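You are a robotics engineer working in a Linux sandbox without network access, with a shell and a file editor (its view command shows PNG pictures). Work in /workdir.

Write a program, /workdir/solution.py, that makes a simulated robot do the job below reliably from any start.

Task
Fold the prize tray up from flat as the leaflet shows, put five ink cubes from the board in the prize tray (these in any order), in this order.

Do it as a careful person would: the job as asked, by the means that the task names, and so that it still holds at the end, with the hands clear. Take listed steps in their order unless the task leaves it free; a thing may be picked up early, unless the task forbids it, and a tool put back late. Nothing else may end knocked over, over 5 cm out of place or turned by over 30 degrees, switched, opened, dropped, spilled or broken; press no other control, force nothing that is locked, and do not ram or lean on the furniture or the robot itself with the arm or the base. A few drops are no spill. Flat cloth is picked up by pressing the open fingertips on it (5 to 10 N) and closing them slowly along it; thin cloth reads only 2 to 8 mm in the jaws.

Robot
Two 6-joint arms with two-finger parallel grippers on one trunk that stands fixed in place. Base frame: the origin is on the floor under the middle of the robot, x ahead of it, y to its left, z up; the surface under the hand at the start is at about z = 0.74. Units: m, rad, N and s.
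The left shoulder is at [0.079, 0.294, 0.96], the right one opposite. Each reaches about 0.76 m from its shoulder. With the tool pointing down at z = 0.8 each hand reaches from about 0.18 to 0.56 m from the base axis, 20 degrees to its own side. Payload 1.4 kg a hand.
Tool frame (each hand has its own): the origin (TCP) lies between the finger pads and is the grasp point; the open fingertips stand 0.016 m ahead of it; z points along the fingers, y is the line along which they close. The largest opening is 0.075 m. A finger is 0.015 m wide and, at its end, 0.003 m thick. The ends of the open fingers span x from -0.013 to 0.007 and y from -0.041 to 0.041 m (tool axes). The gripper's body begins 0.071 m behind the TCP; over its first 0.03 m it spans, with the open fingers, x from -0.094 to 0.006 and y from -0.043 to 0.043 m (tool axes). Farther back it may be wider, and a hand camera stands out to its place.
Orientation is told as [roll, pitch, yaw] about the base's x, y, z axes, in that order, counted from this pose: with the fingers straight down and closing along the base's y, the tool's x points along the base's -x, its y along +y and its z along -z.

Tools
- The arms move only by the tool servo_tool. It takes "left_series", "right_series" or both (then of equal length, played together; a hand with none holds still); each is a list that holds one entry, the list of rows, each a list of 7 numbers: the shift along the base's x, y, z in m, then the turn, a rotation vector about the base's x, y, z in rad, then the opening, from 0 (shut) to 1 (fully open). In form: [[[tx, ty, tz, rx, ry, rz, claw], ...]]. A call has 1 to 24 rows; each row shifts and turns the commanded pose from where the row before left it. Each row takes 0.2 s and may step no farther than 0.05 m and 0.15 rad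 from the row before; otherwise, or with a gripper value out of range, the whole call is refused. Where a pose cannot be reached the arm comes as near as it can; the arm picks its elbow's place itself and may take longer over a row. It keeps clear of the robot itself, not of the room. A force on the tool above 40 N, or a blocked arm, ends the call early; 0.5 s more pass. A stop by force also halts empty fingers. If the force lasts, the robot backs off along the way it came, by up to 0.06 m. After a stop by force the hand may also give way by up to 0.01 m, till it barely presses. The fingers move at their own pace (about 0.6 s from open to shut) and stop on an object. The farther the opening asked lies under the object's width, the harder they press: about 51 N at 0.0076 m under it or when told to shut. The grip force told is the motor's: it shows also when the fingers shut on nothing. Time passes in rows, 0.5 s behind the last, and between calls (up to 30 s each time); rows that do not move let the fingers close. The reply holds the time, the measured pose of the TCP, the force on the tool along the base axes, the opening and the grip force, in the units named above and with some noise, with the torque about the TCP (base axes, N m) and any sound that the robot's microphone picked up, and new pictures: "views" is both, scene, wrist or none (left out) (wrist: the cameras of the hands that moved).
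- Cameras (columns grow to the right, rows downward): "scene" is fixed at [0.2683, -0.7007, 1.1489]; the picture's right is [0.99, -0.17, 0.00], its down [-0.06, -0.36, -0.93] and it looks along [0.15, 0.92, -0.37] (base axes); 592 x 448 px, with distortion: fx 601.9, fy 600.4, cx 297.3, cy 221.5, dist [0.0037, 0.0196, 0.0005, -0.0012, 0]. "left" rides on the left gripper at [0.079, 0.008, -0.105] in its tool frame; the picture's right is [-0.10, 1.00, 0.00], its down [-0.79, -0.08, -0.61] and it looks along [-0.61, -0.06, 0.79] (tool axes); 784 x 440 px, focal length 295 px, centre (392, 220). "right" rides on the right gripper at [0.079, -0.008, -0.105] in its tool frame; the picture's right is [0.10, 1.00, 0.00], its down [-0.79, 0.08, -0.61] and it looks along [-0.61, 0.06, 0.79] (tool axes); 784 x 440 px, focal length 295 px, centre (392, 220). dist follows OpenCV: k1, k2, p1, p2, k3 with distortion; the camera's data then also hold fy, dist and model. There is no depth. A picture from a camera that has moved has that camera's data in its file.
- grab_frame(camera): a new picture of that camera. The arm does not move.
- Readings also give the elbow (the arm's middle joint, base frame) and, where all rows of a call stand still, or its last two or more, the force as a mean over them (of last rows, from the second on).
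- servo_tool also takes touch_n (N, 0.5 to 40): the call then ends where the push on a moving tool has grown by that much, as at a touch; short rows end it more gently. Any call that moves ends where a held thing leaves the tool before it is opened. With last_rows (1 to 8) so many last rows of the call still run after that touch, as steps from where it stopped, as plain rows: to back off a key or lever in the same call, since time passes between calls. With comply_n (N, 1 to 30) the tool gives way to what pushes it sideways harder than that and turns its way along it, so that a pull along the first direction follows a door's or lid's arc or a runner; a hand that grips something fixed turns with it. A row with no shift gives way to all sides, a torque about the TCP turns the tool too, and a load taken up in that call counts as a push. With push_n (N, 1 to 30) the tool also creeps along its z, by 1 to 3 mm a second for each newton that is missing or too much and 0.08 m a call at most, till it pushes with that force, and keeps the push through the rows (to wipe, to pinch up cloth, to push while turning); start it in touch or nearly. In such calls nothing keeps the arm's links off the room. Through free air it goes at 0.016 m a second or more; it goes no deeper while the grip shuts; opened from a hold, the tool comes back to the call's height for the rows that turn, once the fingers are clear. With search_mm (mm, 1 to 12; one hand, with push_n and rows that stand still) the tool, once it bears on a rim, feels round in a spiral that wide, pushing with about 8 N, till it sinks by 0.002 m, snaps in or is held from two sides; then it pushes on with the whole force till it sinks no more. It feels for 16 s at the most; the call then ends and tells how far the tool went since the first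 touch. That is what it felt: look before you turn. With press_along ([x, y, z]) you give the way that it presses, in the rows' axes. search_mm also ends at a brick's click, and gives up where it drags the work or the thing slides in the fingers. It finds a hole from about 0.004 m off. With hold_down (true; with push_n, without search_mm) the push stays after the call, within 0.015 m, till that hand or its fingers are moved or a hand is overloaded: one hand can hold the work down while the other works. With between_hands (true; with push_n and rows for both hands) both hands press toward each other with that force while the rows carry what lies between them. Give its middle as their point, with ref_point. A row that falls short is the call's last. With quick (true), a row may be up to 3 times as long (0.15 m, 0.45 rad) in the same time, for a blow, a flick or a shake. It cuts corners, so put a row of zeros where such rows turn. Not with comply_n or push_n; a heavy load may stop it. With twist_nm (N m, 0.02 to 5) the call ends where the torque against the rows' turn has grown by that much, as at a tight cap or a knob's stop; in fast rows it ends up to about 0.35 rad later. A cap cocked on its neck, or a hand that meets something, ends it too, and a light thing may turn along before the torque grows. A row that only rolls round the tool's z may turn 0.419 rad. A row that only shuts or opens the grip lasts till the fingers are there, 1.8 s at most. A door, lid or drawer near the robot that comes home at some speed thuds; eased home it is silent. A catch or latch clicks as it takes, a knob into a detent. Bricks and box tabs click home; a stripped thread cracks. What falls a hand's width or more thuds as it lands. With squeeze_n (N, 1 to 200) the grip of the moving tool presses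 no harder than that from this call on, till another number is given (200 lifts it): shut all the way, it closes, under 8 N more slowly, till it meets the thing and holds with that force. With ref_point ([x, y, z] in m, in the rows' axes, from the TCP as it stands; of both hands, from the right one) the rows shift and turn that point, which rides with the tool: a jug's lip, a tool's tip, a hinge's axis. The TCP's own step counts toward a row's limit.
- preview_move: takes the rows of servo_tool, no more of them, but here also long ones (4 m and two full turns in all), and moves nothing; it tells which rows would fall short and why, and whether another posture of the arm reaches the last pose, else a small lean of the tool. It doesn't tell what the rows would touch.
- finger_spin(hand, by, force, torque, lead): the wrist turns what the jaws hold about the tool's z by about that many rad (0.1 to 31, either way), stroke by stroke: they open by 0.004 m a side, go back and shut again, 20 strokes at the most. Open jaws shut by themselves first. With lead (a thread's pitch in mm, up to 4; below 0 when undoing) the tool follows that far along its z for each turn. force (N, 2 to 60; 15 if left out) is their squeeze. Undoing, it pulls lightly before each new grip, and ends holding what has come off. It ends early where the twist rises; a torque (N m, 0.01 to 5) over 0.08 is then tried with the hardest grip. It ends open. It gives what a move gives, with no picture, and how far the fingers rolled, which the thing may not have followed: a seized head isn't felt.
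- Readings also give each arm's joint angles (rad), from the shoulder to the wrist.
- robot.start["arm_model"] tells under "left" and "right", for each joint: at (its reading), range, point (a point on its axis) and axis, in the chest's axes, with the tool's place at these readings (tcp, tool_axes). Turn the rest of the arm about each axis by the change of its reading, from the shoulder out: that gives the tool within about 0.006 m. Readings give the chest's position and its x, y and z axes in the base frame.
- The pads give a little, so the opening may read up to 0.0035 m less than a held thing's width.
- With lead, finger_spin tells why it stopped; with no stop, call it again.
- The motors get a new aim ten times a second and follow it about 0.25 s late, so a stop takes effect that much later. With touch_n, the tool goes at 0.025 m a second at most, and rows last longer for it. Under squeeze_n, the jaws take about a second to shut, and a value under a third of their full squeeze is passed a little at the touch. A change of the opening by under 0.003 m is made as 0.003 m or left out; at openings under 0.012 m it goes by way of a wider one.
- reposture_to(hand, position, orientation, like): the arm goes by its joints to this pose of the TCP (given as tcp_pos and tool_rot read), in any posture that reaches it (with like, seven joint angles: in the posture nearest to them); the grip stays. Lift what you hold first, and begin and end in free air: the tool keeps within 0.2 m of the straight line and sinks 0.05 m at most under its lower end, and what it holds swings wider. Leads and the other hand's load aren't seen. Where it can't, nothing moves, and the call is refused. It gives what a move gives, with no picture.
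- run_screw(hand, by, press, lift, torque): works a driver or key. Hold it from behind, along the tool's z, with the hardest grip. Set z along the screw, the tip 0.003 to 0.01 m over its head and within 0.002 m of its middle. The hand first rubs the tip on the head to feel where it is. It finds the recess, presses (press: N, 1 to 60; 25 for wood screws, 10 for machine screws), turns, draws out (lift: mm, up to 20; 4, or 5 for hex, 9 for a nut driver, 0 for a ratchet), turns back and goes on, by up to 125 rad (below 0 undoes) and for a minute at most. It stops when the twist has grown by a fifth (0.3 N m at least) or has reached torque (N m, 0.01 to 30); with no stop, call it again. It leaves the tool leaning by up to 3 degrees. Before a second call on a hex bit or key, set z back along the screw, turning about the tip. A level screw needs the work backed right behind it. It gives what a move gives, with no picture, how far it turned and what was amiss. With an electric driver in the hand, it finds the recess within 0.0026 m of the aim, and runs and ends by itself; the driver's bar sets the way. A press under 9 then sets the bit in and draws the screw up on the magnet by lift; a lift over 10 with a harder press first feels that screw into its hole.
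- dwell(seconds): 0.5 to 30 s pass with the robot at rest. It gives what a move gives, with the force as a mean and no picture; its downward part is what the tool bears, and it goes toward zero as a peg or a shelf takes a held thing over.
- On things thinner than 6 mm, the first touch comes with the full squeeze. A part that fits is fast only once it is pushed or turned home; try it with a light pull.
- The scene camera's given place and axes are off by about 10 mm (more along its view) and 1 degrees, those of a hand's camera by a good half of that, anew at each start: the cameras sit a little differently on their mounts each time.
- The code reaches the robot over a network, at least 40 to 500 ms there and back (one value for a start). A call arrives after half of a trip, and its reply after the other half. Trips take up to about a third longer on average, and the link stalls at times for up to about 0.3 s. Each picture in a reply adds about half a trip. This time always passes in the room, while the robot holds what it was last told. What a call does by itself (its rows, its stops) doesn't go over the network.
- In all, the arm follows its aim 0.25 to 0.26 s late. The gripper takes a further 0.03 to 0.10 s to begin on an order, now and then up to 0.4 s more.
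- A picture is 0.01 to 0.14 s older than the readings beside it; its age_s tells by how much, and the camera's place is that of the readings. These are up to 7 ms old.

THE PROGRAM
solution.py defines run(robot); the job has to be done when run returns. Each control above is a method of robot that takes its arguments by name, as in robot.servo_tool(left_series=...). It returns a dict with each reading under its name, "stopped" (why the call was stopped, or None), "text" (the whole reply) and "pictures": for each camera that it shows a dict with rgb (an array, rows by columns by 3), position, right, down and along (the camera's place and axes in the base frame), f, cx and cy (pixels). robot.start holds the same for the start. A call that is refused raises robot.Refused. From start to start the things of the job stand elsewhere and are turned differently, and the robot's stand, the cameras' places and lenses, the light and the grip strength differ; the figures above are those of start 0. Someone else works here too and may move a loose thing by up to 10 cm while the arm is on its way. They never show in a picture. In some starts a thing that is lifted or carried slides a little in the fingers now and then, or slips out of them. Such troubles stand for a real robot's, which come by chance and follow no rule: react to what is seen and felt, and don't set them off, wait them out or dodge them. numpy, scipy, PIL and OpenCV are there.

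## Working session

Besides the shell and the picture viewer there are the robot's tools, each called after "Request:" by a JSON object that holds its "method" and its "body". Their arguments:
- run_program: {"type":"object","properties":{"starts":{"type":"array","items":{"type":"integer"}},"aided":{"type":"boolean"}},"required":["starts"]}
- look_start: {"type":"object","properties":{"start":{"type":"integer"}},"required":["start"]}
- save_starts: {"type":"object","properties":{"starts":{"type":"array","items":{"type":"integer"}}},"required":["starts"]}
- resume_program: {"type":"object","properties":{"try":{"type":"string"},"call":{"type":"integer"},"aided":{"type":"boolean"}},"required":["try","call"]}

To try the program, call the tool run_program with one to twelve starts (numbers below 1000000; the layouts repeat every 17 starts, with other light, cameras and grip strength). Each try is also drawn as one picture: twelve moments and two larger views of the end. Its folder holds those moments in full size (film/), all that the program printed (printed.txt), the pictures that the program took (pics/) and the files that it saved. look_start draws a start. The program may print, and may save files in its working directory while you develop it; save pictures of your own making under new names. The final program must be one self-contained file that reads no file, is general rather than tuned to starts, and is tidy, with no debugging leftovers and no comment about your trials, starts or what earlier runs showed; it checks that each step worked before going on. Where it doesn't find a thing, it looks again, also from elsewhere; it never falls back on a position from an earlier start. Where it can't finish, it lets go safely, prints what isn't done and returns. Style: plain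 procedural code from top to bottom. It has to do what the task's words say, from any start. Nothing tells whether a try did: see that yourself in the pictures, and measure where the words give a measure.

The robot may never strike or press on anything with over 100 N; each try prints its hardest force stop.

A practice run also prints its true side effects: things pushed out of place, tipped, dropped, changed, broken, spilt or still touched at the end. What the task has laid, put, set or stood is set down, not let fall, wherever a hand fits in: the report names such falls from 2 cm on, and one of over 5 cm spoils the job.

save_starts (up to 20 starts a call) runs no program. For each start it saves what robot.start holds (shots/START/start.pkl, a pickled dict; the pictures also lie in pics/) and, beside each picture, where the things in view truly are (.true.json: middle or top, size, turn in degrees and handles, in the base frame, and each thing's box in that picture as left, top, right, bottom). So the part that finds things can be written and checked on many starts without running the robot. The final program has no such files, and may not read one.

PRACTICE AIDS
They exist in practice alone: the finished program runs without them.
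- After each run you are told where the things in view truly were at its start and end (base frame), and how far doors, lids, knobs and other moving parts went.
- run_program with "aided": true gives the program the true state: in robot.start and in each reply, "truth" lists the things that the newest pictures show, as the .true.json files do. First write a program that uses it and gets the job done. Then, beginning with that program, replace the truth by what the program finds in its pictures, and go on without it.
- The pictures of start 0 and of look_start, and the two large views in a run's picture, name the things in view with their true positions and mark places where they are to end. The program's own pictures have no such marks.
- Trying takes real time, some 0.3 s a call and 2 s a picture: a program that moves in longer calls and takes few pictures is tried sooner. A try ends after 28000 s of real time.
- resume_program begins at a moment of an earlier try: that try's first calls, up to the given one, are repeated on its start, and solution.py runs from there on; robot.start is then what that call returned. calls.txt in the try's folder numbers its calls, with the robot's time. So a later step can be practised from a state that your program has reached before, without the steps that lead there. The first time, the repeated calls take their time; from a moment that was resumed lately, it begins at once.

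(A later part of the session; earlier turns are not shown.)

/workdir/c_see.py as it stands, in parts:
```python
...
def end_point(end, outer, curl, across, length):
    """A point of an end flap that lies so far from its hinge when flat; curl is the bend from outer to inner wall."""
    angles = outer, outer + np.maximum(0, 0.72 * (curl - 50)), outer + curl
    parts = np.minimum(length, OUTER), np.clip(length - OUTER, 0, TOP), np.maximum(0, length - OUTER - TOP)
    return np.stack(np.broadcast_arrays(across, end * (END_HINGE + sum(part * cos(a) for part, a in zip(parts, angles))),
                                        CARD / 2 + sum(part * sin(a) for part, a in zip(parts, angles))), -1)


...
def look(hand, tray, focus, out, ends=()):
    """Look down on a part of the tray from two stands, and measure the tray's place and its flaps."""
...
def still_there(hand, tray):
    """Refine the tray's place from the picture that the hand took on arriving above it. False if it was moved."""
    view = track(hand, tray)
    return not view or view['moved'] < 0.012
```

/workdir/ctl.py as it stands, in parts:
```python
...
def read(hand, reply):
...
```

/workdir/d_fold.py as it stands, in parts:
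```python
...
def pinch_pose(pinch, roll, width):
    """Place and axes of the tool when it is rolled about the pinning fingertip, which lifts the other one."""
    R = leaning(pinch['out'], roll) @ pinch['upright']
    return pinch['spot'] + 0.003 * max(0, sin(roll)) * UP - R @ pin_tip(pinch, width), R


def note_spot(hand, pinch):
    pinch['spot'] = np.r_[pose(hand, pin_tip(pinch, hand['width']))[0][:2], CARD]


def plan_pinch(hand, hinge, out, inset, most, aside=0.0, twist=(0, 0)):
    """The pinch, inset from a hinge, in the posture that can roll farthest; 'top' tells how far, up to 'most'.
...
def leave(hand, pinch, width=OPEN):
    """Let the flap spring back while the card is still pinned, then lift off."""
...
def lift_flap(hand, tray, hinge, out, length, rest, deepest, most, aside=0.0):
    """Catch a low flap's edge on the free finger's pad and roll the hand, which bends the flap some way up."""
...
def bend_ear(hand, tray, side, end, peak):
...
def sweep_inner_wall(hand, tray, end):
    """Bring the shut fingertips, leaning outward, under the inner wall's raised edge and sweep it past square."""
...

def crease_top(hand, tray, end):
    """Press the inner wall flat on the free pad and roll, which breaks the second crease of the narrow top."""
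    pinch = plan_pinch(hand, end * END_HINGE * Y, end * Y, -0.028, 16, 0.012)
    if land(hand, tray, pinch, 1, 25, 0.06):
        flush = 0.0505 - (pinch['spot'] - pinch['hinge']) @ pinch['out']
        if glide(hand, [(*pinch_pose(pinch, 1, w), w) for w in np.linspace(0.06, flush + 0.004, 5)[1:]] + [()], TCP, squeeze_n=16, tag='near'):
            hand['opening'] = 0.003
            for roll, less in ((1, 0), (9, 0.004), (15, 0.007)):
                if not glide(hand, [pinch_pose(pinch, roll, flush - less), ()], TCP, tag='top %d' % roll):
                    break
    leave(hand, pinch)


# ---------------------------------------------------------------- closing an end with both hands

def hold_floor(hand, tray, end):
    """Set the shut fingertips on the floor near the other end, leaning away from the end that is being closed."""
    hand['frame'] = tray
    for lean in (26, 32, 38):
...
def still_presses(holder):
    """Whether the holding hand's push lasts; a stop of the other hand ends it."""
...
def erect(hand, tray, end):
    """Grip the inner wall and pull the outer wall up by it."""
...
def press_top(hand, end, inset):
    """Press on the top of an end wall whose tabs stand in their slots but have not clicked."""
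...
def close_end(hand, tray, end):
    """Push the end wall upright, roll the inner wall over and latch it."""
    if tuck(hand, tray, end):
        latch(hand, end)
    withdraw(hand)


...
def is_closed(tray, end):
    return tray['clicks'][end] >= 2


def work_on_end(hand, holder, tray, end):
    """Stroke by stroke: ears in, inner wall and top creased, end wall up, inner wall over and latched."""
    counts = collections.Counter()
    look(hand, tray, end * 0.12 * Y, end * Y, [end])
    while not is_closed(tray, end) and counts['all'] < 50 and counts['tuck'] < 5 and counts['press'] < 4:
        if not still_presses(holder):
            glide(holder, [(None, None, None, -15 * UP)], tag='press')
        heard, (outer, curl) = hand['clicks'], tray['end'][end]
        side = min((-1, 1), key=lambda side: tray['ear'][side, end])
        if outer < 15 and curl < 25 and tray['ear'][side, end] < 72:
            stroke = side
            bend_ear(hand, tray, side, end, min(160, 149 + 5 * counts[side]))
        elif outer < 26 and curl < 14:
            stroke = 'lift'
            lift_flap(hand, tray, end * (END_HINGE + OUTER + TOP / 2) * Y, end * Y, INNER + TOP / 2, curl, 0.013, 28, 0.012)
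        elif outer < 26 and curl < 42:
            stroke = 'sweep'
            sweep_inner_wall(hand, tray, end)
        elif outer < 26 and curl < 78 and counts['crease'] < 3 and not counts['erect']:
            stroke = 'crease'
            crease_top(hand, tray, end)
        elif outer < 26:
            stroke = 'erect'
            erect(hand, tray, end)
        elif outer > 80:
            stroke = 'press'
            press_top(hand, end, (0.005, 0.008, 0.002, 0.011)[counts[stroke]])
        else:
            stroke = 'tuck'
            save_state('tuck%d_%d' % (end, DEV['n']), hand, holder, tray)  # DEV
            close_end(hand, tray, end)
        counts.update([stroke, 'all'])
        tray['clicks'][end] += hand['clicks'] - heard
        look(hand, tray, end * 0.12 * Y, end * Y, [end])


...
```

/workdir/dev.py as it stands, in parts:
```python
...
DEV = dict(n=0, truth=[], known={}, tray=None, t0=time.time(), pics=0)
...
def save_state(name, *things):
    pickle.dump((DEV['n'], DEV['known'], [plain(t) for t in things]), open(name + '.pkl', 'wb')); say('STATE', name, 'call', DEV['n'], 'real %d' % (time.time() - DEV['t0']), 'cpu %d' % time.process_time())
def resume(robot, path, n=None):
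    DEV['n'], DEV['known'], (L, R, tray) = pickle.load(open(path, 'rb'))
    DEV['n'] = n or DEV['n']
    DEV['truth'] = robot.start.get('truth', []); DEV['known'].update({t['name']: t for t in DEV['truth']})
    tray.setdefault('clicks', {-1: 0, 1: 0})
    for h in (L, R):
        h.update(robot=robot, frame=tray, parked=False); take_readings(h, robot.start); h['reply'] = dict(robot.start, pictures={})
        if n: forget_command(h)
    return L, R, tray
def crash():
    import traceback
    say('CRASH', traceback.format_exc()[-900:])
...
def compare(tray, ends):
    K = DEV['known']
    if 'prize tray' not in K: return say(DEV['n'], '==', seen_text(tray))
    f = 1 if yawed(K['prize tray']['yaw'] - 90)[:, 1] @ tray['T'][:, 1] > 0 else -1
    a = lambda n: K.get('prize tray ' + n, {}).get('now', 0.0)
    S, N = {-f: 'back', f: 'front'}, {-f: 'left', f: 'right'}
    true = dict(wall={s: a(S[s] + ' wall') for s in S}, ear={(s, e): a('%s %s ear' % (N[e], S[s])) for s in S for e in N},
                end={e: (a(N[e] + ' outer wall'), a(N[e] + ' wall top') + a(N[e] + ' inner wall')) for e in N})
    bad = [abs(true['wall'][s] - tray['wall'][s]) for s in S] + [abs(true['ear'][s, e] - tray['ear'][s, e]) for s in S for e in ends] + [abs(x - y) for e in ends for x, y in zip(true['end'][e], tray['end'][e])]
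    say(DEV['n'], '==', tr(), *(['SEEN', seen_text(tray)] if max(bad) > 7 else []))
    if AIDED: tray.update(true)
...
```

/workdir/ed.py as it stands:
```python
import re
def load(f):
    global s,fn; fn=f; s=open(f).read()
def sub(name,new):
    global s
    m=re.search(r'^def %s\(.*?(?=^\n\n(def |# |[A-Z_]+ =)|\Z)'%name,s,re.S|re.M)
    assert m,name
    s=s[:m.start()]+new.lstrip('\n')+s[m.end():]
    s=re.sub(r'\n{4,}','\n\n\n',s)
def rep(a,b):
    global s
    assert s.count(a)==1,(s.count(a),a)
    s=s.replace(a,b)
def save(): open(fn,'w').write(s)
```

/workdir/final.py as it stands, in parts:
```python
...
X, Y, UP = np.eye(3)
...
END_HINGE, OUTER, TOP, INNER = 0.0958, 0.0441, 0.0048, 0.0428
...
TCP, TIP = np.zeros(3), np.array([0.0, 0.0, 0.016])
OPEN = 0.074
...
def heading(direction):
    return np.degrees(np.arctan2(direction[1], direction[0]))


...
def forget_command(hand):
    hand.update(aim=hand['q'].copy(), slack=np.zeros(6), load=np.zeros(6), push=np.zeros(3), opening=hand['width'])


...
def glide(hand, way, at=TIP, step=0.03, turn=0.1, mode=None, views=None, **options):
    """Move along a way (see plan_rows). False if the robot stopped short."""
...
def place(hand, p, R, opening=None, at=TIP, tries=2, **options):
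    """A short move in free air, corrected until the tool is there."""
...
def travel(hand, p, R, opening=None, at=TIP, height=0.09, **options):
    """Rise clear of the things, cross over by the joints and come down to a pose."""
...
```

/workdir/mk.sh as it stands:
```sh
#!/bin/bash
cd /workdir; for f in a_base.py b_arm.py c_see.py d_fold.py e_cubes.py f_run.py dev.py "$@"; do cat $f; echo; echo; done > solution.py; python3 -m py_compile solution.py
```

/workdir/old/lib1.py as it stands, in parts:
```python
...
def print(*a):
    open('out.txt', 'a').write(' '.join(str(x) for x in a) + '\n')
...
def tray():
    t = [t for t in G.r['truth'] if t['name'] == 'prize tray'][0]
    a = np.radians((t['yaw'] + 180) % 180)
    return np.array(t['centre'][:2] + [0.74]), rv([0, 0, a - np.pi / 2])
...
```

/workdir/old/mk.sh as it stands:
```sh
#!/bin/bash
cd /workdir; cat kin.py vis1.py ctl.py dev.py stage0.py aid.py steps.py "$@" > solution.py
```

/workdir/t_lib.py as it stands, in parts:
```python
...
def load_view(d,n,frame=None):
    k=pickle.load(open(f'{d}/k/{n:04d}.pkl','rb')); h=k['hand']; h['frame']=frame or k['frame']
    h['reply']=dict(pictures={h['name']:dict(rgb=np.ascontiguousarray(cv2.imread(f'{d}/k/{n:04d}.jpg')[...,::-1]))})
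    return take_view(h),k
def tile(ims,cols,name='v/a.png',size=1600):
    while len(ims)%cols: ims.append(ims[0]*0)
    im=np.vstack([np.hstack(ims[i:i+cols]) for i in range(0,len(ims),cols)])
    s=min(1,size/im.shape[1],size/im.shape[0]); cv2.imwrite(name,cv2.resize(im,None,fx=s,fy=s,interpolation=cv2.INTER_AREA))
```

```bash
cd /workdir && cat > t_lift.py <<'E'
import re,glob,sys,collections
rows=collections.defaultdict(list)
for f in glob.glob('runs/%s_*/out.txt'%sys.argv[1]) if len(sys.argv)==2 else sum([glob.glob('runs/%s_*/out.txt'%a) for a in sys.argv[1:]],[]):
    L=open(f).read().split('\n')
    for k,l in enumerate(L):
        m=re.search(r'LIFT v(\d) rest ([-\d.]+) (\w+) x(-?\d) w([\d.]+) g(\d+) rolled (\d+).* w([\d.]+) ',l)
        if m:
            v,rest,kind,x,w,g,top,w2=m.groups(); rest=float(rest)
            tail=l.split('|')[-1]
            nxt=next((x for x in L[k+1:k+6] if '==' in x),'')
            rows[kind,min(int(rest//8)*8 if rest>=8 else (0 if rest<3 else 3),48)].append((rest,int(top),float(w),float(w2),v,'STOP' in l,tail))
for key in sorted(rows):
    r=rows[key]; print(key,len(r))
    if key[1]>=8:
        for x in r[:14]: print('   ',x[:6], ' '.join(re.findall(r'\b(?:[bf]w|[lr]iw|[lr]wt):\d+' if key[0]=='wall' else r'\b(?:[lr]iw|[lr]wt):\d+',x[6])))
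E
python3 t_lift.py 062 061
```

```text
('end', 0) 75
('end', 3) 56
('end', 8) 61
    (8.0, 28, 53.2, 39.8, '2', False) liw:93 lwt:86 riw:35 rwt:7
    (10.0, 28, 54.8, 40.2, '3', False) liw:93 lwt:86 riw:37 rwt:9
    (12.0, 28, 54.8, 39.2, '0', True) liw:93 lwt:86 riw:37 rwt:8
    (10.0, 28, 54.1, 40.1, '3', False) liw:39 lwt:9
    (8.0, 28, 57.8, 44.5, '2', False) liw:40 lwt:10
    (10.0, 28, 56.0, 43.5, '3', False) liw:45 lwt:8
    (8.0, 28, 54.2, 40.6, '1', False) liw:38 lwt:7
    (10.0, 28, 46.7, 36.6, '2', False) liw:46
    (10.0, 28, 52.8, 38.6, '2', False) liw:42 lwt:4
    (8.0, 28, 56.2, 42.1, '2', False) riw:43 rwt:7
    (8.0, 28, 54.2, 41.7, '2', False) liw:38 lwt:9 riw:91 rwt:88
    (10.0, 28, 54.6, 39.4, '3', False) liw:43 lwt:7 riw:91 rwt:88
    (12.0, 28, 53.4, 38.2, '0', False) liw:47 lwt:4 riw:91 rwt:88
    (10.0, 28, 48.8, 38.0, '1', False) liw:41
('wall', 0) 130
('wall', 3) 33
('wall', 8) 15
    (10.0, 36, 62.2, 43.8, '3', False) bw:57
    (11.0, 36, 63.9, 43.9, '0', False) bw:53
    (14.0, 36, 63.5, 46.0, '3', True) bw:23
    (12.0, 36, 58.7, 40.6, '3', False) bw:52
    (15.0, 36, 65.7, 48.4, '3', False) bw:83 fw:23
    (14.0, 36, 63.8, 44.5, '3', False) fw:68
    (14.0, 36, 66.4, 42.2, '3', True) bw:31 fw:82
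    (12.0, 36, 63.4, 44.8, '0', False) bw:84 fw:19
    (10.0, 36, 64.0, 45.2, '3', False) bw:46 fw:85
    (13.0, 36, 67.2, 43.8, '0', False) bw:21
    (15.0, 28, 61.2, 45.6, '2', False) bw:82 fw:51
    (8.0, 36, 64.8, 45.5, '3', False) bw:80 fw:7
    (11.0, 36, 65.4, 49.4, '2', False) bw:66 fw:81
    (12.0, 36, 67.5, 51.6, '2', False) bw:65 fw:83
('wall', 16) 22
    (16.0, 36, 66.0, 46.6, '0', False) bw:85 fw:40
    (23.0, 36, 62.6, 39.8, '1', False) bw:87
    (19.0, 32, 64.9, 46.2, '0', False) bw:84 fw:42
    (21.0, 36, 60.0, 38.0, '0', False) bw:62
    (20.0, 36, 65.0, 41.8, '1', False) bw:85 fw:49
    (19.0, 36, 62.1, 40.3, '3', False) fw:70
    (21.0, 36, 60.3, 39.4, '0', False) bw:62
    (22.0, 36, 62.4, 38.1, '0', False) bw:83 fw:55
    (21.0, 36, 56.5, 37.0, '0', False) bw:64
    (17.0, 36, 63.2, 41.2, '1', False) bw:84 fw:21
    (19.0, 36, 66.0, 43.8, '2', False) bw:84 fw:26
    (20.0, 36, 62.4, 43.3, '3', False) fw:77
    (22.0, 36, 59.2, 37.2, '1', False) bw:64
    (21.0, 28, 62.6, 43.0, '3', False) bw:82 fw:58
('wall', 24) 31
    (26.0, 36, 61.2, 37.2, '0', False) bw:88
    (27.0, 36, 65.0, 40.2, '1', False) bw:84 fw:52
    (24.0, 32, 62.6, 40.5, '1', False) bw:84 fw:84
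    (28.0, 36, 63.5, 40.3, '2', False) bw:85 fw:49
    (26.0, 36, 65.0, 44.2, '1', False) bw:63 fw:84
    (26.0, 36, 61.4, 37.1, '2', False) bw:102 fw:85
    (29.0, 36, 60.3, 34.8, '1', False) bw:69
    (25.0, 36, 64.6, 42.8, '1', False) bw:82 fw:54
    (29.0, 36, 62.6, 36.2, '0', False) fw:100
    (31.0, 36, 61.4, 31.8, '0', False) bw:105 fw:82
    (30.0, 36, 59.6, 34.8, '1', False) bw:101
    (26.0, 36, 63.2, 44.3, '3', False) bw:83 fw:50
    (24.0, 36, 60.2, 39.2, '0', False) bw:83 fw:52
    (30.0, 36, 62.8, 34.9, '1', False) bw:83 fw:89
('wall', 32) 14
    (32.0, 36, 60.8, 31.2, '2', False) bw:84 fw:97
    (34.0, 36, 58.5, 29.3, '1', False) bw:112
    (32.0, 32, 58.0, 33.0, '3', False) bw:85 fw:104
    (33.0, 33, 62.4, 33.0, '0', False) fw:108
    (34.0, 36, 57.9, 29.6, '2', False) bw:113
    (32.0, 36, 62.0, 35.4, '2', False) bw:82 fw:69
    (37.0, 30, 58.1, 32.3, '3', False) bw:82 fw:108
    (36.0, 27, 62.4, 35.9, '0', False) fw:104
    (32.0, 35, 62.8, 29.3, '1', False) bw:106 fw:84
    (33.0, 36, 58.5, 31.1, '2', False) bw:108
    (38.0, 27, 58.8, 33.7, '0', False) bw:80 fw:107
    (32.0, 32, 62.3, 36.1, '1', False) bw:84 fw:98
    (33.0, 28, 58.1, 37.0, '3', False) fw:96
    (33.0, 28, 63.6, 37.8, '1', False) bw:81 fw:77
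('wall', 40) 6
    (44.0, 18, 55.0, 37.6, '1', False) bw:101
    (44.0, 17, 56.8, 39.1, '2', False) bw:94
    (42.0, 17, 61.2, 43.9, '2', False) bw:84 fw:90
    (42.0, 20, 58.0, 35.2, '2', False) bw:82 fw:100
    (42.0, 19, 58.1, 37.3, '0', False) bw:105 fw:83
    (41.0, 19, 61.3, 36.5, '2', False) bw:81 fw:95
```

```bash
cd /workdir && cat t_lib.py t_box.py; ls runs/062_start42/k | awk -F. '$1>=715 && $1<=740' | paste -sd' '
```

```text
import pickle,glob,types,sys,os
for f in 'a_base.py b_arm.py c_see.py d_fold.py e_cubes.py f_run.py dev.py'.split(): exec(compile(open(f).read(),f,'exec'))
def keep(*a): pass
def say(*a): print(*a)
def hands(s):
    r=types.SimpleNamespace(start=pickle.load(open(f'shots/{s}/start.pkl','rb')))
    return make_hand(r,'left'),make_hand(r,'right')
def load_view(d,n,frame=None):
    k=pickle.load(open(f'{d}/k/{n:04d}.pkl','rb')); h=k['hand']; h['frame']=frame or k['frame']
    h['reply']=dict(pictures={h['name']:dict(rgb=np.ascontiguousarray(cv2.imread(f'{d}/k/{n:04d}.jpg')[...,::-1]))})
    return take_view(h),k
def tile(ims,cols,name='v/a.png',size=1600):
    while len(ims)%cols: ims.append(ims[0]*0)
    im=np.vstack([np.hstack(ims[i:i+cols]) for i in range(0,len(ims),cols)])
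    s=min(1,size/im.shape[1],size/im.shape[0]); cv2.imwrite(name,cv2.resize(im,None,fx=s,fy=s,interpolation=cv2.INTER_AREA))
exec(open('t_lib.py').read())
import re
for s in sys.argv[1:]:
    d='runs/'+s
    n0=int(re.search(r'STATE end2 call (\d+)',open(d+'/out.txt').read()).group(1))
    out=[]
    for p in sorted(glob.glob(d+'/k/*.pkl')):
        n=int(p[-8:-4])
        if n<=n0 or len(out)>26: continue
        k=pickle.load(open(p,'rb'))
        if 'wall' not in k['frame']: continue
        t=k['known']['prize tray']
        fr=dict(c=np.r_[t['centre'][:2],0.74],T=yawed(t['yaw']-90),clicks={-1:2,1:2})
        h=k['hand']; h['frame']=fr; h.setdefault('grip',20 if 0.03<h['width']<0.034 else 0)
        h['reply']=dict(pictures={h['name']:dict(rgb=np.ascontiguousarray(cv2.imread(f'{d}/k/{n:04d}.jpg')[...,::-1]))})
        say=lambda *a:None
        track(h,fr); out.append('%d%s%s %s'%(n,h['name'][0],'*' if h['grip']>8 else '',DEV['track']))
    print(s,' | '.join(out))
0719.jpg 0719.pkl 0720.jpg 0720.pkl 0721.jpg 0721.pkl 0723.jpg 0723.pkl 0724.jpg 0724.pkl 0725.jpg 0725.pkl 0726.jpg 0726.pkl 0728.jpg 0728.pkl 0735.jpg 0735.pkl 0736.jpg 0736.pkl 0737.jpg 0737.pkl 0738.jpg 0738.pkl
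```

```bash
cd /workdir && python3 - <<'E'
exec(open('t_lib.py').read())
ims=[]
for n in (719,720,735,736):
    v,k=load_view('runs/062_start42',n)
    ims.append(cv2.imread('runs/062_start42/k/%04d.jpg'%n))
    ims.append(cv2.cvtColor((np.clip(v['teal']/0.32,0,1)*255*(0.4+0.6*v['clear'])).astype(np.uint8),cv2.COLOR_GRAY2BGR))
    print(k['frame']['teal'],k['frame']['c'],heading(k['frame']['T'][:,1]),k['known']['prize tray']['centre'])
tile(ims,2,size=1300)
E
```

```text
0.33649743 [0.35392933 0.18247531 0.74      ] 178.61820557582212 [0.376, 0.145, 0.741]
0.33649743 [0.35236188 0.11749421 0.74      ] 178.61820557582212 [0.376, 0.145, 0.741]
0.33649743 [0.35138629 0.11851804 0.74      ] 178.61820557582212 [0.376, 0.145, 0.741]
0.33649743 [0.42495691 0.1827626  0.74      ] 178.61820557582212 [0.376, 0.145, 0.741]
```

View /workdir/v/a.png

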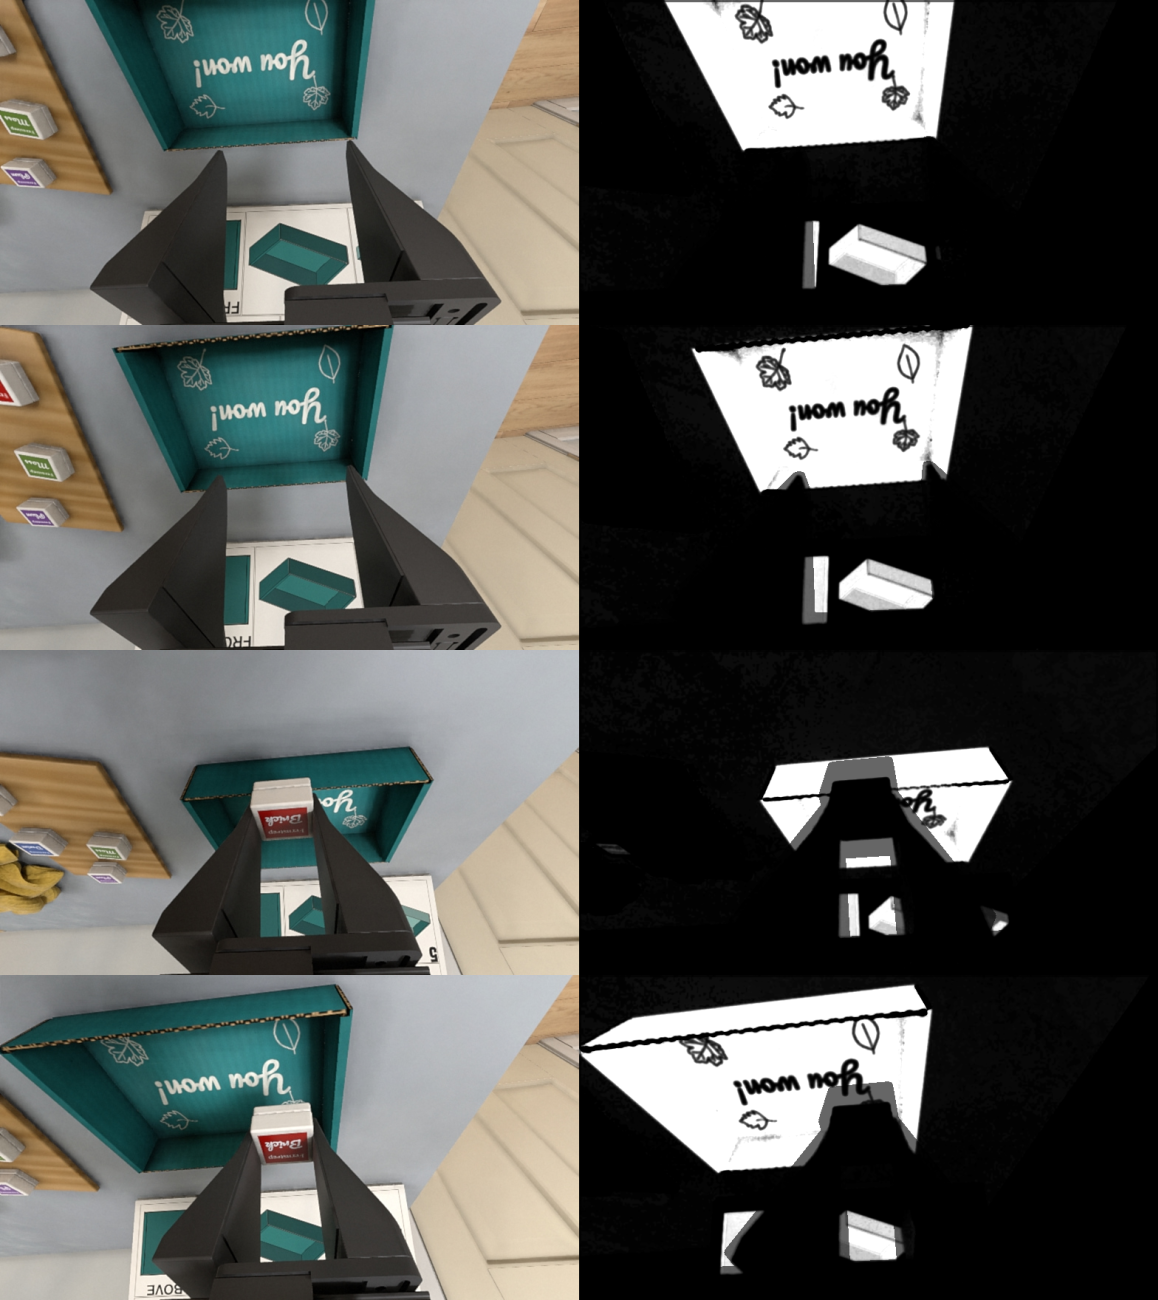

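```bash
cd /workdir && awk '/STATE tuck-1_672/{f=1} /STATE end2/{f=0} f' runs/062_start42/out.txt | cut -c1-170 | tail -32; python3 t_box.py 062_start42 062_start41 062_start44
```

```text
683 tuck 3 18 0 l at -0,-93,34 e -0,-1,-0 F 0,1,3 w13.3 H17  | 377,146,-92 bw:(86) fw:(88) lbe:90 lfe:90 liw:89 low:89 lwt:80 rbe:(90) rfe:90 riw:90 row:89 rwt:89 
684 low l at -0,-95,17 e -0,-3,-1 F -0,0,3 w5.9 H18  | 377,146,-92 bw:(86) fw:(88) lbe:90 lfe:90 liw:110 low:90 lwt:70 rbe:(90) rfe:90 riw:90 row:89 rwt:89 
687 up l at 1,-92,27 e 1,1,-7 F 1,-0,-5 w13.3 H17  | 377,146,-92 bw:(86) fw:(88) lbe:89 lfe:90 liw:99 low:89 lwt:65 rbe:(90) rfe:90 riw:90 row:89 rwt:89 
688 up l at -0,-93,36 e -0,-0,2 F 4,-0,-2 w13.7 H19  | 377,146,-92 bw:(86) fw:(88) lbe:89 lfe:89 liw:95 low:88 lwt:59 rbe:(90) rfe:90 riw:90 row:89 rwt:89 
689 shut 14 l at -1,-94,36 e -1,-1,6 F -2,-0,1 w5.9 H17  | 377,146,-92 bw:(86) fw:(88) lbe:90 lfe:90 liw:113 low:90 lwt:68 rbe:(90) rfe:90 riw:90 row:89 rwt:89 
690 slid l at 0,-95,33 e 0,-2,9 F -1,0,21 w6.2 H17  heard: click, click | 377,146,-92 bw:(86) fw:(88) lbe:90 lfe:90 liw:92 low:90 lwt:89 rbe:(90) rfe:90 riw:90 row:89 rwt
693 away l at -2,-96,103 e -2,-0,3 F 2,-0,-3 w31.2 H18  | 377,146,-92 bw:89 fw:89 lbe:(90) lfe:(90) liw:92 low:(89) lwt:87 rbe:90 rfe:90 riw:90 row:89 rwt:89 
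lost 694 0.54 [-1.  2.] -2.0
lost 696 0.43 [  1. -71.] 0.0
lost 698 0.46 [  2. -70.] 0.0
lost 700 0.43 [  2. -70.] 0.0
lost 702 0.39 [  3. -71.] 0.0
lost 704 0.42 [  2. -70.] 0.0
lost 706 0.43 [  1. -70.] 0.0
lost 708 0.40 [2. 0.] 1.0
CRASH Traceback (most recent call last):
  File "solution.py", line 1451, in persist
    return step(*arguments)
  File "solution.py", line 1178, in fold_end
    work_on_end(left, right, tray, end)
    ~~~~~~~~~~~^^^^^^^^^^^^^^^^^^^^^^^^
  File "solution.py", line 1163, in work_on_end
    look(hand, tray, end * 0.12 * Y, end * Y, [end])
    ~~~~^^^^^^^^^^^^^^^^^^^^^^^^^^^^^^^^^^^^^^^^^^^^
  File "solution.py", line 705, in look
    raise ValueError('the tray does not come into clear view')
ValueError: the tray does not come into clear view

712 away l at 361,175,197 e 0,-0,-0 F -4,2,-1 w74.1 H17  | 377,146,-92 bw:90 fw:90 lbe:(90) lfe:(90) liw:92 low:89 lwt:(87) rbe:90 rfe:90 riw:90 row:89 rwt:89 
715 unloaded r at 387,104,5 e 4,10,3 F 1,0,2 w0.0   | 377,146,-92 bw:90 fw:90 lbe:(90) lfe:(90) liw:92 low:89 lwt:(87) rbe:90 rfe:90 riw:90 row:89 rwt:89 
716 released r at 379,95,27 e -8,-10,-8 F 1,-1,-2 w0.0   | 376,145,-92 bw:90 fw:90 lbe:(90) lfe:(90) liw:92 low:(89) lwt:87 rbe:90 rfe:90 riw:90 row:89 rwt:89 
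717 released r at 377,86,75 e 2,-1,1 F -0,-0,-2 w0.0   | 376,145,-92 bw:90 fw:90 lbe:(90) lfe:(90) liw:92 low:(89) lwt:87 rbe:90 rfe:90 riw:90 row:89 rwt:89 
062_start42 719l 0.94 [-9. -5.] 0.0 | 720l 0.72 [-18.  -6.] 0.0 | 721l 0.99 [-8. -6.] 0.0 | 735l* 0.75 [-17.  -8.] 1.0 | 736l* 0.79 [-16.  -5.] 1.0 | 737l* 0.81 [-17.  -7.] 1.0 | 738l* 0.83 [-15.  -6.] 1.0 | 748l 0.95 [-8. -6.] 1.0 | 749l 0.70 [-18.  -7.] 1.0 | 750l 0.98 [-8. -5.] 1.0 | 763l* 0.76 [-17.  -7.] 1.0 | 764l* 0.82 [-15.  -6.] 1.0 | 765l* 0.80 [-17.  -7.] 1.0 | 766l* 0.82 [-15.  -5.] 1.0 | 775l 0.96 [-9. -7.] 0.0 | 776l 0.71 [-10.  -7.] 1.0 | 777l 0.99 [-8. -6.] 1.0 | 790l* 0.74 [-17.  -8.] 1.0 | 791l* 0.81 [-16.  -6.] 1.0 | 792l* 0.80 [-16.  -7.] 1.0 | 793l* 0.82 [-15.  -6.] 1.0 | 803l 0.96 [-8. -7.] 1.0 | 804l 0.73 [-9. -7.] 1.0 | 805l 0.99 [-8. -5.] 1.0 | 819l* 0.78 [-18.  -7.] 1.0 | 820l* 0.73 [-15.  -6.] 1.0 | 821l* 0.80 [-16.  -6.] 1.0
062_start41 693l 0.96 [-12.   1.] 0.0 | 694l 0.93 [-10.   2.] 1.0 | 695l 0.96 [-12.   2.] 0.0 | 706l* 0.87 [-9.  0.] 1.0 | 721l* 0.77 [-2.  3.] 0.0 | 737l* 0.79 [-8.  1.] 0.0 | 751r* 0.69 [-13.   5.] 2.0 | 767r* 0.67 [-10.   4.] 1.0 | 777l 0.97 [-13.   1.] 0.0 | 778l 0.95 [-11.   1.] 1.0
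062_start44 583l 0.95 [-18.   3.] 0.0 | 584l 0.94 [-16.   5.] 1.0 | 585l 0.96 [-16.   2.] 1.0 | 596l* 0.91 [-15.   3.] 1.0 | 612l* 0.78 [-9.  6.] 0.0 | 627l* 0.78 [-12.   1.] 1.0 | 642r* 0.72 [-17.   7.] 2.0 | 658r* 0.66 [-15.   6.] 0.0 | 668l 0.95 [-18.   3.] 1.0 | 669l 0.89 [-16.   4.] 1.0
```

```bash
cd /workdir && cp d_fold.py old/d_fold_062.py && cp c_see.py old/c_see_062.py && python3 - <<'E'
exec(open('ed.py').read())
load('d_fold.py')
sub('land','''
def land(hand, tray, pinch, roll, press, width=OPEN, back=0.0):
    """Come down on the spot and pin it; with 'back', from that far inward, pushing an overhanging flap out of the way."""
    p, R = pinch_pose(pinch, roll, width)
    start = p - back * pinch['out']
    done = (travel(hand, start + 0.06 * UP, R, width, TCP, views='wrist', squeeze_n=200) and still_there(hand, tray)
            and (not back or glide(hand, [(start + 0.037 * UP,), (), (p + 0.035 * UP + 0.004 * pinch['out'],), ()], TCP, step=0.008, tag='pushed out'))
            and place(hand, p + 0.006 * UP, R, width, TCP, step=0.012 if back else 0.03)
            and glide(hand, [(p,), (None, None, None, -press * UP)], TCP, step=0.005))
    note_spot(hand, pinch)
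    return done
''')
sub('crease_top','''
def crease_top(hand, tray, end):
    """Press the inner wall flat on the free pad and roll, which breaks the second crease of the narrow top."""
    out = end * Y
    pinch = plan_pinch(hand, END_HINGE * out, out, -0.027, 22, 0.004)
    overhang = (pinch['spot'] - end_point(end, *tray['end'][end], 0.0, OUTER + TOP + INNER)) @ out
    if land(hand, tray, pinch, 1, 24, 0.066, max(0, overhang + 0.015)):
        flush = 0.0505 - (pinch['spot'] - pinch['hinge']) @ out
        way = [(*pinch_pose(pinch, 1, w), w) for w in np.linspace(0.066, flush, 5)[1:]]
        if glide(hand, way + [(None, None, flush - 0.008, -23 * UP - 3 * out), ()], TCP, squeeze_n=16, tag='near %.0f' % (flush * 1000)):
            note_spot(hand, pinch)
            flush = hand['width']
            hand['opening'] = max(0.008, flush - 0.013)
            for roll, less in ((9, 0.002), (16, 0.005), (22, 0.007)):
                if not glide(hand, [(*pinch_pose(pinch, roll, flush - less), None, -22 * UP - 6 * out), ()], TCP, tag='top %d' % roll):
                    break
    leave(hand, pinch)
''')
sub('work_on_end','''
def work_on_end(hand, holder, tray, end):
    """Stroke by stroke: ears in, inner wall and top creased, end wall up, inner wall over and latched."""
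    strokes = []
    look(hand, tray, end * 0.12 * Y, end * Y, [end])
    while not is_closed(tray, end) and len(strokes) < 50 and strokes.count('tuck') < 4 and strokes.count('press') < 4:
        if not still_presses(holder):
            glide(holder, [(None, None, None, -15 * UP)], tag='press')
        heard, (outer, curl) = hand['clicks'], tray['end'][end]
        side = min((-1, 1), key=lambda side: tray['ear'][side, end])
        if outer < 15 and curl < 25 and tray['ear'][side, end] < 72:
            stroke = side
            bend_ear(hand, tray, side, end, min(160, 149 + 5 * strokes.count(side)))
        elif outer < 26 and curl < 42:
            stroke = 'lift'
            lift_flap(hand, tray, end * (END_HINGE + OUTER + TOP / 2) * Y, end * Y, INNER + TOP / 2, curl, 0.013, 28, 0.012)
        elif outer > 80:
            stroke = 'press'
            press_top(hand, end, (0.005, 0.008, 0.002, 0.011)[strokes.count(stroke)])
        elif strokes[-1:] == ['tuck'] or curl < 94 and strokes[-4:].count('crease') < 4 and 'erect' not in strokes[-2:]:
            stroke = 'crease'
            crease_top(hand, tray, end)
        elif outer < 26:
            stroke = 'erect'
            erect(hand, tray, end)
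        else:
            stroke = 'tuck'
            save_state('tuck%d_%d' % (end, DEV['n']), hand, holder, tray)  # DEV
            close_end(hand, tray, end)
        strokes.append(stroke)
        tray['clicks'][end] += hand['clicks'] - heard
        look(hand, tray, end * 0.12 * Y, end * Y, [end])
''')
m=re.search(r'def sweep_inner_wall.*?(?=def crease_top)',s,re.S); s=s[:m.start()]+s[m.end():]
save()
load('dev.py')
rep("if max(bad) > 7 else []))","if max(bad) > 7 else ['v%d,%d' % tray['end'][e] for e in ends]))")
rep("        if n: forget_command(h)\n","        if n and h is L: forget_command(h)\n")
save()
E
for s in 35 38 50 40 34 46; do echo "## $s"; grep -nE "STATE (held|walls|tuck)| start l | swept l" runs/062_start$s/out.txt | grep -v "ear swept" | cut -c1-70 | head -5; done; grep -B6 -m1 " start l " runs/062_start35/out.txt | cut -c1-160; sed -n '1,3p;395,400p' runs/062_start35/calls.txt | cut -c1-150
```

```text
## 35
88:STATE walls call 280 real 620 cpu 37
96:STATE held1_295 call 295 real 661 cpu 38
110:350 start l at 1,200,5 e 1,-0,0 F -3,-1,3 w0.0 H19  | 391,108,-90 
111:351 swept l at -1,128,36 e -1,-2,3 F 1,4,2 w0.0 H19  | 391,108,-90
113:359 start l at 2,200,12 e 3,2,1 F -4,-1,2 w0.0 H19  | 391,108,-90 
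## 38
75:STATE walls call 264 real 502 cpu 28
78:STATE held1_271 call 271 real 518 cpu 29
96:348 start l at -0,201,3 e -0,-0,-1 F 3,-0,2 w0.0 H19  | 375,92,-92 
97:349 swept l at 0,124,37 e 0,-6,5 F 1,3,2 w0.0 H19  | 375,92,-92 bw:
99:356 start l at 0,198,11 e 0,-0,-0 F -6,-2,2 w0.0 H18  | 375,92,-92 
## 50
75:STATE walls call 253 real 514 cpu 30
78:STATE held1_260 call 260 real 530 cpu 30
98:350 start l at 1,199,9 e 1,-1,1 F 2,1,1 w0.0 H18  | 382,140,-89 bw:
99:351 start l at -2,201,6 e -2,1,-1 F 3,1,0 w0.0 H19  | 382,140,-89 b
100:352 swept l at 1,131,36 e 1,1,3 F 3,5,0 w0.0 H18  | 382,140,-89 bw
## 40
90:STATE walls call 324 real 719 cpu 45
93:STATE held1_331 call 331 real 736 cpu 46
111:409 start l at 3,202,2 e 3,1,-2 F 4,2,0 w0.0 H19  | 426,288,-90 bw
112:410 start l at -4,200,2 e -4,-1,-2 F 8,6,-3 w0.0 H18  | 426,288,-9
113:411 swept l at -1,127,32 e -1,-2,-1 F 4,5,-2 w0.0 H17  | 426,288,-
## 34
73:STATE walls call 246 real 520 cpu 35
81:STATE held1_261 call 261 real 554 cpu 36
97:326 start l at -0,201,7 e -1,0,2 F -2,-2,1 w0.0 H17  | 378,173,-89 
98:327 start l at 1,201,6 e 1,0,1 F -6,-3,2 w0.0 H17  | 378,173,-89 bw
99:328 swept l at 2,129,34 e 2,-1,1 F 2,4,-1 w0.0 H17  | 378,173,-89 b
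## 46
91:STATE walls call 326 real 673 cpu 42
94:STATE held1_333 call 333 real 690 cpu 42
106:379 start l at 2,201,5 e 2,-1,1 F -6,-4,1 w0.0 H17  | 404,291,-90 
107:380 start l at -3,199,1 e -4,-2,-3 F 5,4,-2 w0.0 H17  | 404,291,-9
108:381 swept l at 0,129,30 e 0,-1,-3 F 2,5,-1 w0.0 H19  | 404,291,-90
324 LIFT v3 rest 0.0 end x-0 w60.4 g5 rolled 28 l at -15,140,27 e 0,-6,-4 F -0,2,16 w45.6 H19  | 391,107,-90 bw:(76) fw:(74) lbe:91 lfe:101 
327 == 391,107,-90 bw:79 fw:77 lbe:76 lfe:82 
333 LIFT v0 rest -2.0 end x-0 w60.8 g16 rolled 28 l at -18,151,28 e -1,3,-2 F 3,4,16 w47.6 H18  | 391,107,-90 bw:(79) fw:(77) lbe:77 lfe:93 liw:30 lwt:11 
336 == 391,107,-90 bw:82 fw:80 lbe:76 lfe:82 liw:(10) 
342 LIFT v1 rest 10.0 end x-0 w48.8 g8 rolled 28 l at -14,154,26 e -0,3,-3 F -1,5,12 w38.0 H18  | 391,107,-90 bw:(82) fw:(80) lbe:76 lfe:82 liw:41 
345 == 391,107,-90 bw:83 fw:80 lbe:76 lfe:82 liw:(16) 
350 start l at 1,200,5 e 1,-0,0 F -3,-1,3 w0.0 H19  | 391,108,-90 bw:(83) fw:80 lbe:(76) lfe:(82) liw:16 
1 2.1 s servo_tool
2 4.6 s servo_tool
3 7.4 s servo_tool
395 983.9 s servo_tool
396 985.3 s servo_tool
397 987.1 s servo_tool
398 988.4 s servo_tool
399 989.6 s servo_tool
400 991.5 s servo_tool
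```

```bash
cd /workdir && cat > x8.py <<'E'
def run(robot):
    left, right, tray = resume(robot, '/workdir/runs/062_start35/held1_295.pkl', 345)
    for e in tray['ear']:
        if e[1] == 1: tray['ear'][e] = 78
    try:
        work_on_end(left, right, tray, 1)
    except ValueError: crash()
E
./mk.sh x8.py
```

```text
(no output)
```

Request:
{"method": "resume_program", "body": {"try": "062_start35", "call": 345, "aided": true}}

```text
start 35: the program ran to its end; ended at 1252 s after 169 calls; force stops 3, the hardest at 40 N; side effects: prize tray is still touched; picture: runs/063_start35/film.png
truly, at the start (base frame, m): prize tray middle [0.468, 0.127, 0.741], turned -110.0 degrees; ink cube middle [0.38, -0.225, 0.76], turned -102.0 degrees; prize tray inside top [0.471, 0.126, 0.742], turned -110.0 degrees; ink cube middle [0.469, -0.158, 0.76], turned -101.0 degrees; ink cube middle [0.39, -0.147, 0.76], turned -94.0 degrees; ink cube middle [0.544, -0.207, 0.76], turned -93.0 degrees; ink cube middle [0.459, -0.235, 0.76], turned -95.0 degrees; prize tray right front ear middle [0.347, 0.042, 0.741], turned to 0.0 degrees (shut 90.0, open 0.0); prize tray front wall middle [0.387, 0.157, 0.741], turned to 0.0 degrees (shut 90.0, open 0.0); board middle [0.464, -0.196, 0.745], turned -97.0 degrees; prize tray right outer wall middle [0.428, 0.017, 0.741], turned to 0.0 degrees (shut 90.0, open 0.0); prize tray right wall top middle [0.419, -0.006, 0.741], turned to 0.0 degrees (shut 90.0, open 0.0); prize tray right inner wall middle [0.411, -0.029, 0.741], turned to 0.0 degrees (shut 90.0, open 0.0); prize tray right back ear middle [0.506, -0.015, 0.741], turned to 0.0 degrees (shut 90.0, open 0.0); prize tray left front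 ear middle [0.43, 0.27, 0.741], turned to 0.0 degrees (shut 90.0, open 0.0); prize tray back wall middle [0.548, 0.098, 0.741], turned to 0.0 degrees (shut 90.0, open 0.0)
truly, at the end (base frame, m): prize tray middle [0.392, 0.097, 0.741], turned -90.0 degrees; ink cube middle [0.38, -0.225, 0.76], turned -102.0 degrees; prize tray inside top [0.396, 0.097, 0.742], turned -90.0 degrees; ink cube middle [0.39, -0.147, 0.76], turned -94.0 degrees; ink cube middle [0.544, -0.207, 0.76], turned -93.0 degrees; ink cube middle [0.459, -0.235, 0.76], turned -95.0 degrees; prize tray right outer wall middle [0.392, -0.021, 0.741], turned to 0.1 degrees (shut 90.0, open 0.0); prize tray front wall middle [0.328, 0.097, 0.763], turned to 86.9 degrees (shut 90.0, open 0.0); prize tray right wall top middle [0.392, -0.045, 0.741], turned to -0.1 degrees (shut 90.0, open 0.0); prize tray back wall middle [0.457, 0.097, 0.763], turned to 87.0 degrees (shut 90.0, open 0.0); prize tray right front ear middle [0.327, -0.024, 0.762], turned to -0.7 degrees (shut 90.0, open 0.0); prize tray right back ear middle [0.457, -0.024, 0.762], turned to -0.5 degrees (shut 90.0, open 0.0); prize tray left wall top middle [0.392, 0.191, 0.785], turned to 90.6 degrees (shut 90.0, open 0.0); prize tray right inner wall middle [0.392, -0.069, 0.741], turned to -0.0 degrees (shut 90.0, open 0.0); prize tray left inner wall middle [0.392, 0.188, 0.763], turned to 88.5 degrees (shut 90.0, open 0.0); prize tray left back ear middle [0.429, 0.191, 0.763], turned to 89.5 degrees (shut 90.0, open 0.0)
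truly, parts that move: prize tray right front ear turns from 90 (shut) to 0 (open) degrees: 0 at the start, -2.5 to 0.3 on the way, -0.7 at the end; prize tray front wall turns from 90 (shut) to 0 (open) degrees: 0 at the start, 0 to 138.4 on the way, 86.9 at the end; prize tray right outer wall turns from 90 (shut) to 0 (open) degrees: 0 at the start, 0 to 0.7 on the way, 0.1 at the end; prize tray right wall top turns from 90 (shut) to 0 (open) degrees: 0 at the start, -0.1 to 0 on the way, -0.1 at the end; prize tray right inner wall turns from 90 (shut) to 0 (open) degrees: 0 at the start, -0.1 to 0 on the way, -0 at the end; prize tray right back ear turns from 90 (shut) to 0 (open) degrees: 0 at the start, -8.6 to 0.2 on the way, -0.5 at the end; prize tray left front ear turns from 90 (shut) to 0 (open) degrees: 0 at the start, -2.5 to 155.7 on the way, 89.5 at the end; prize tray back wall turns from 90 (shut) to 0 (open) degrees: 0 at the start, 0 to 141.5 on the way, 87 at the end
```

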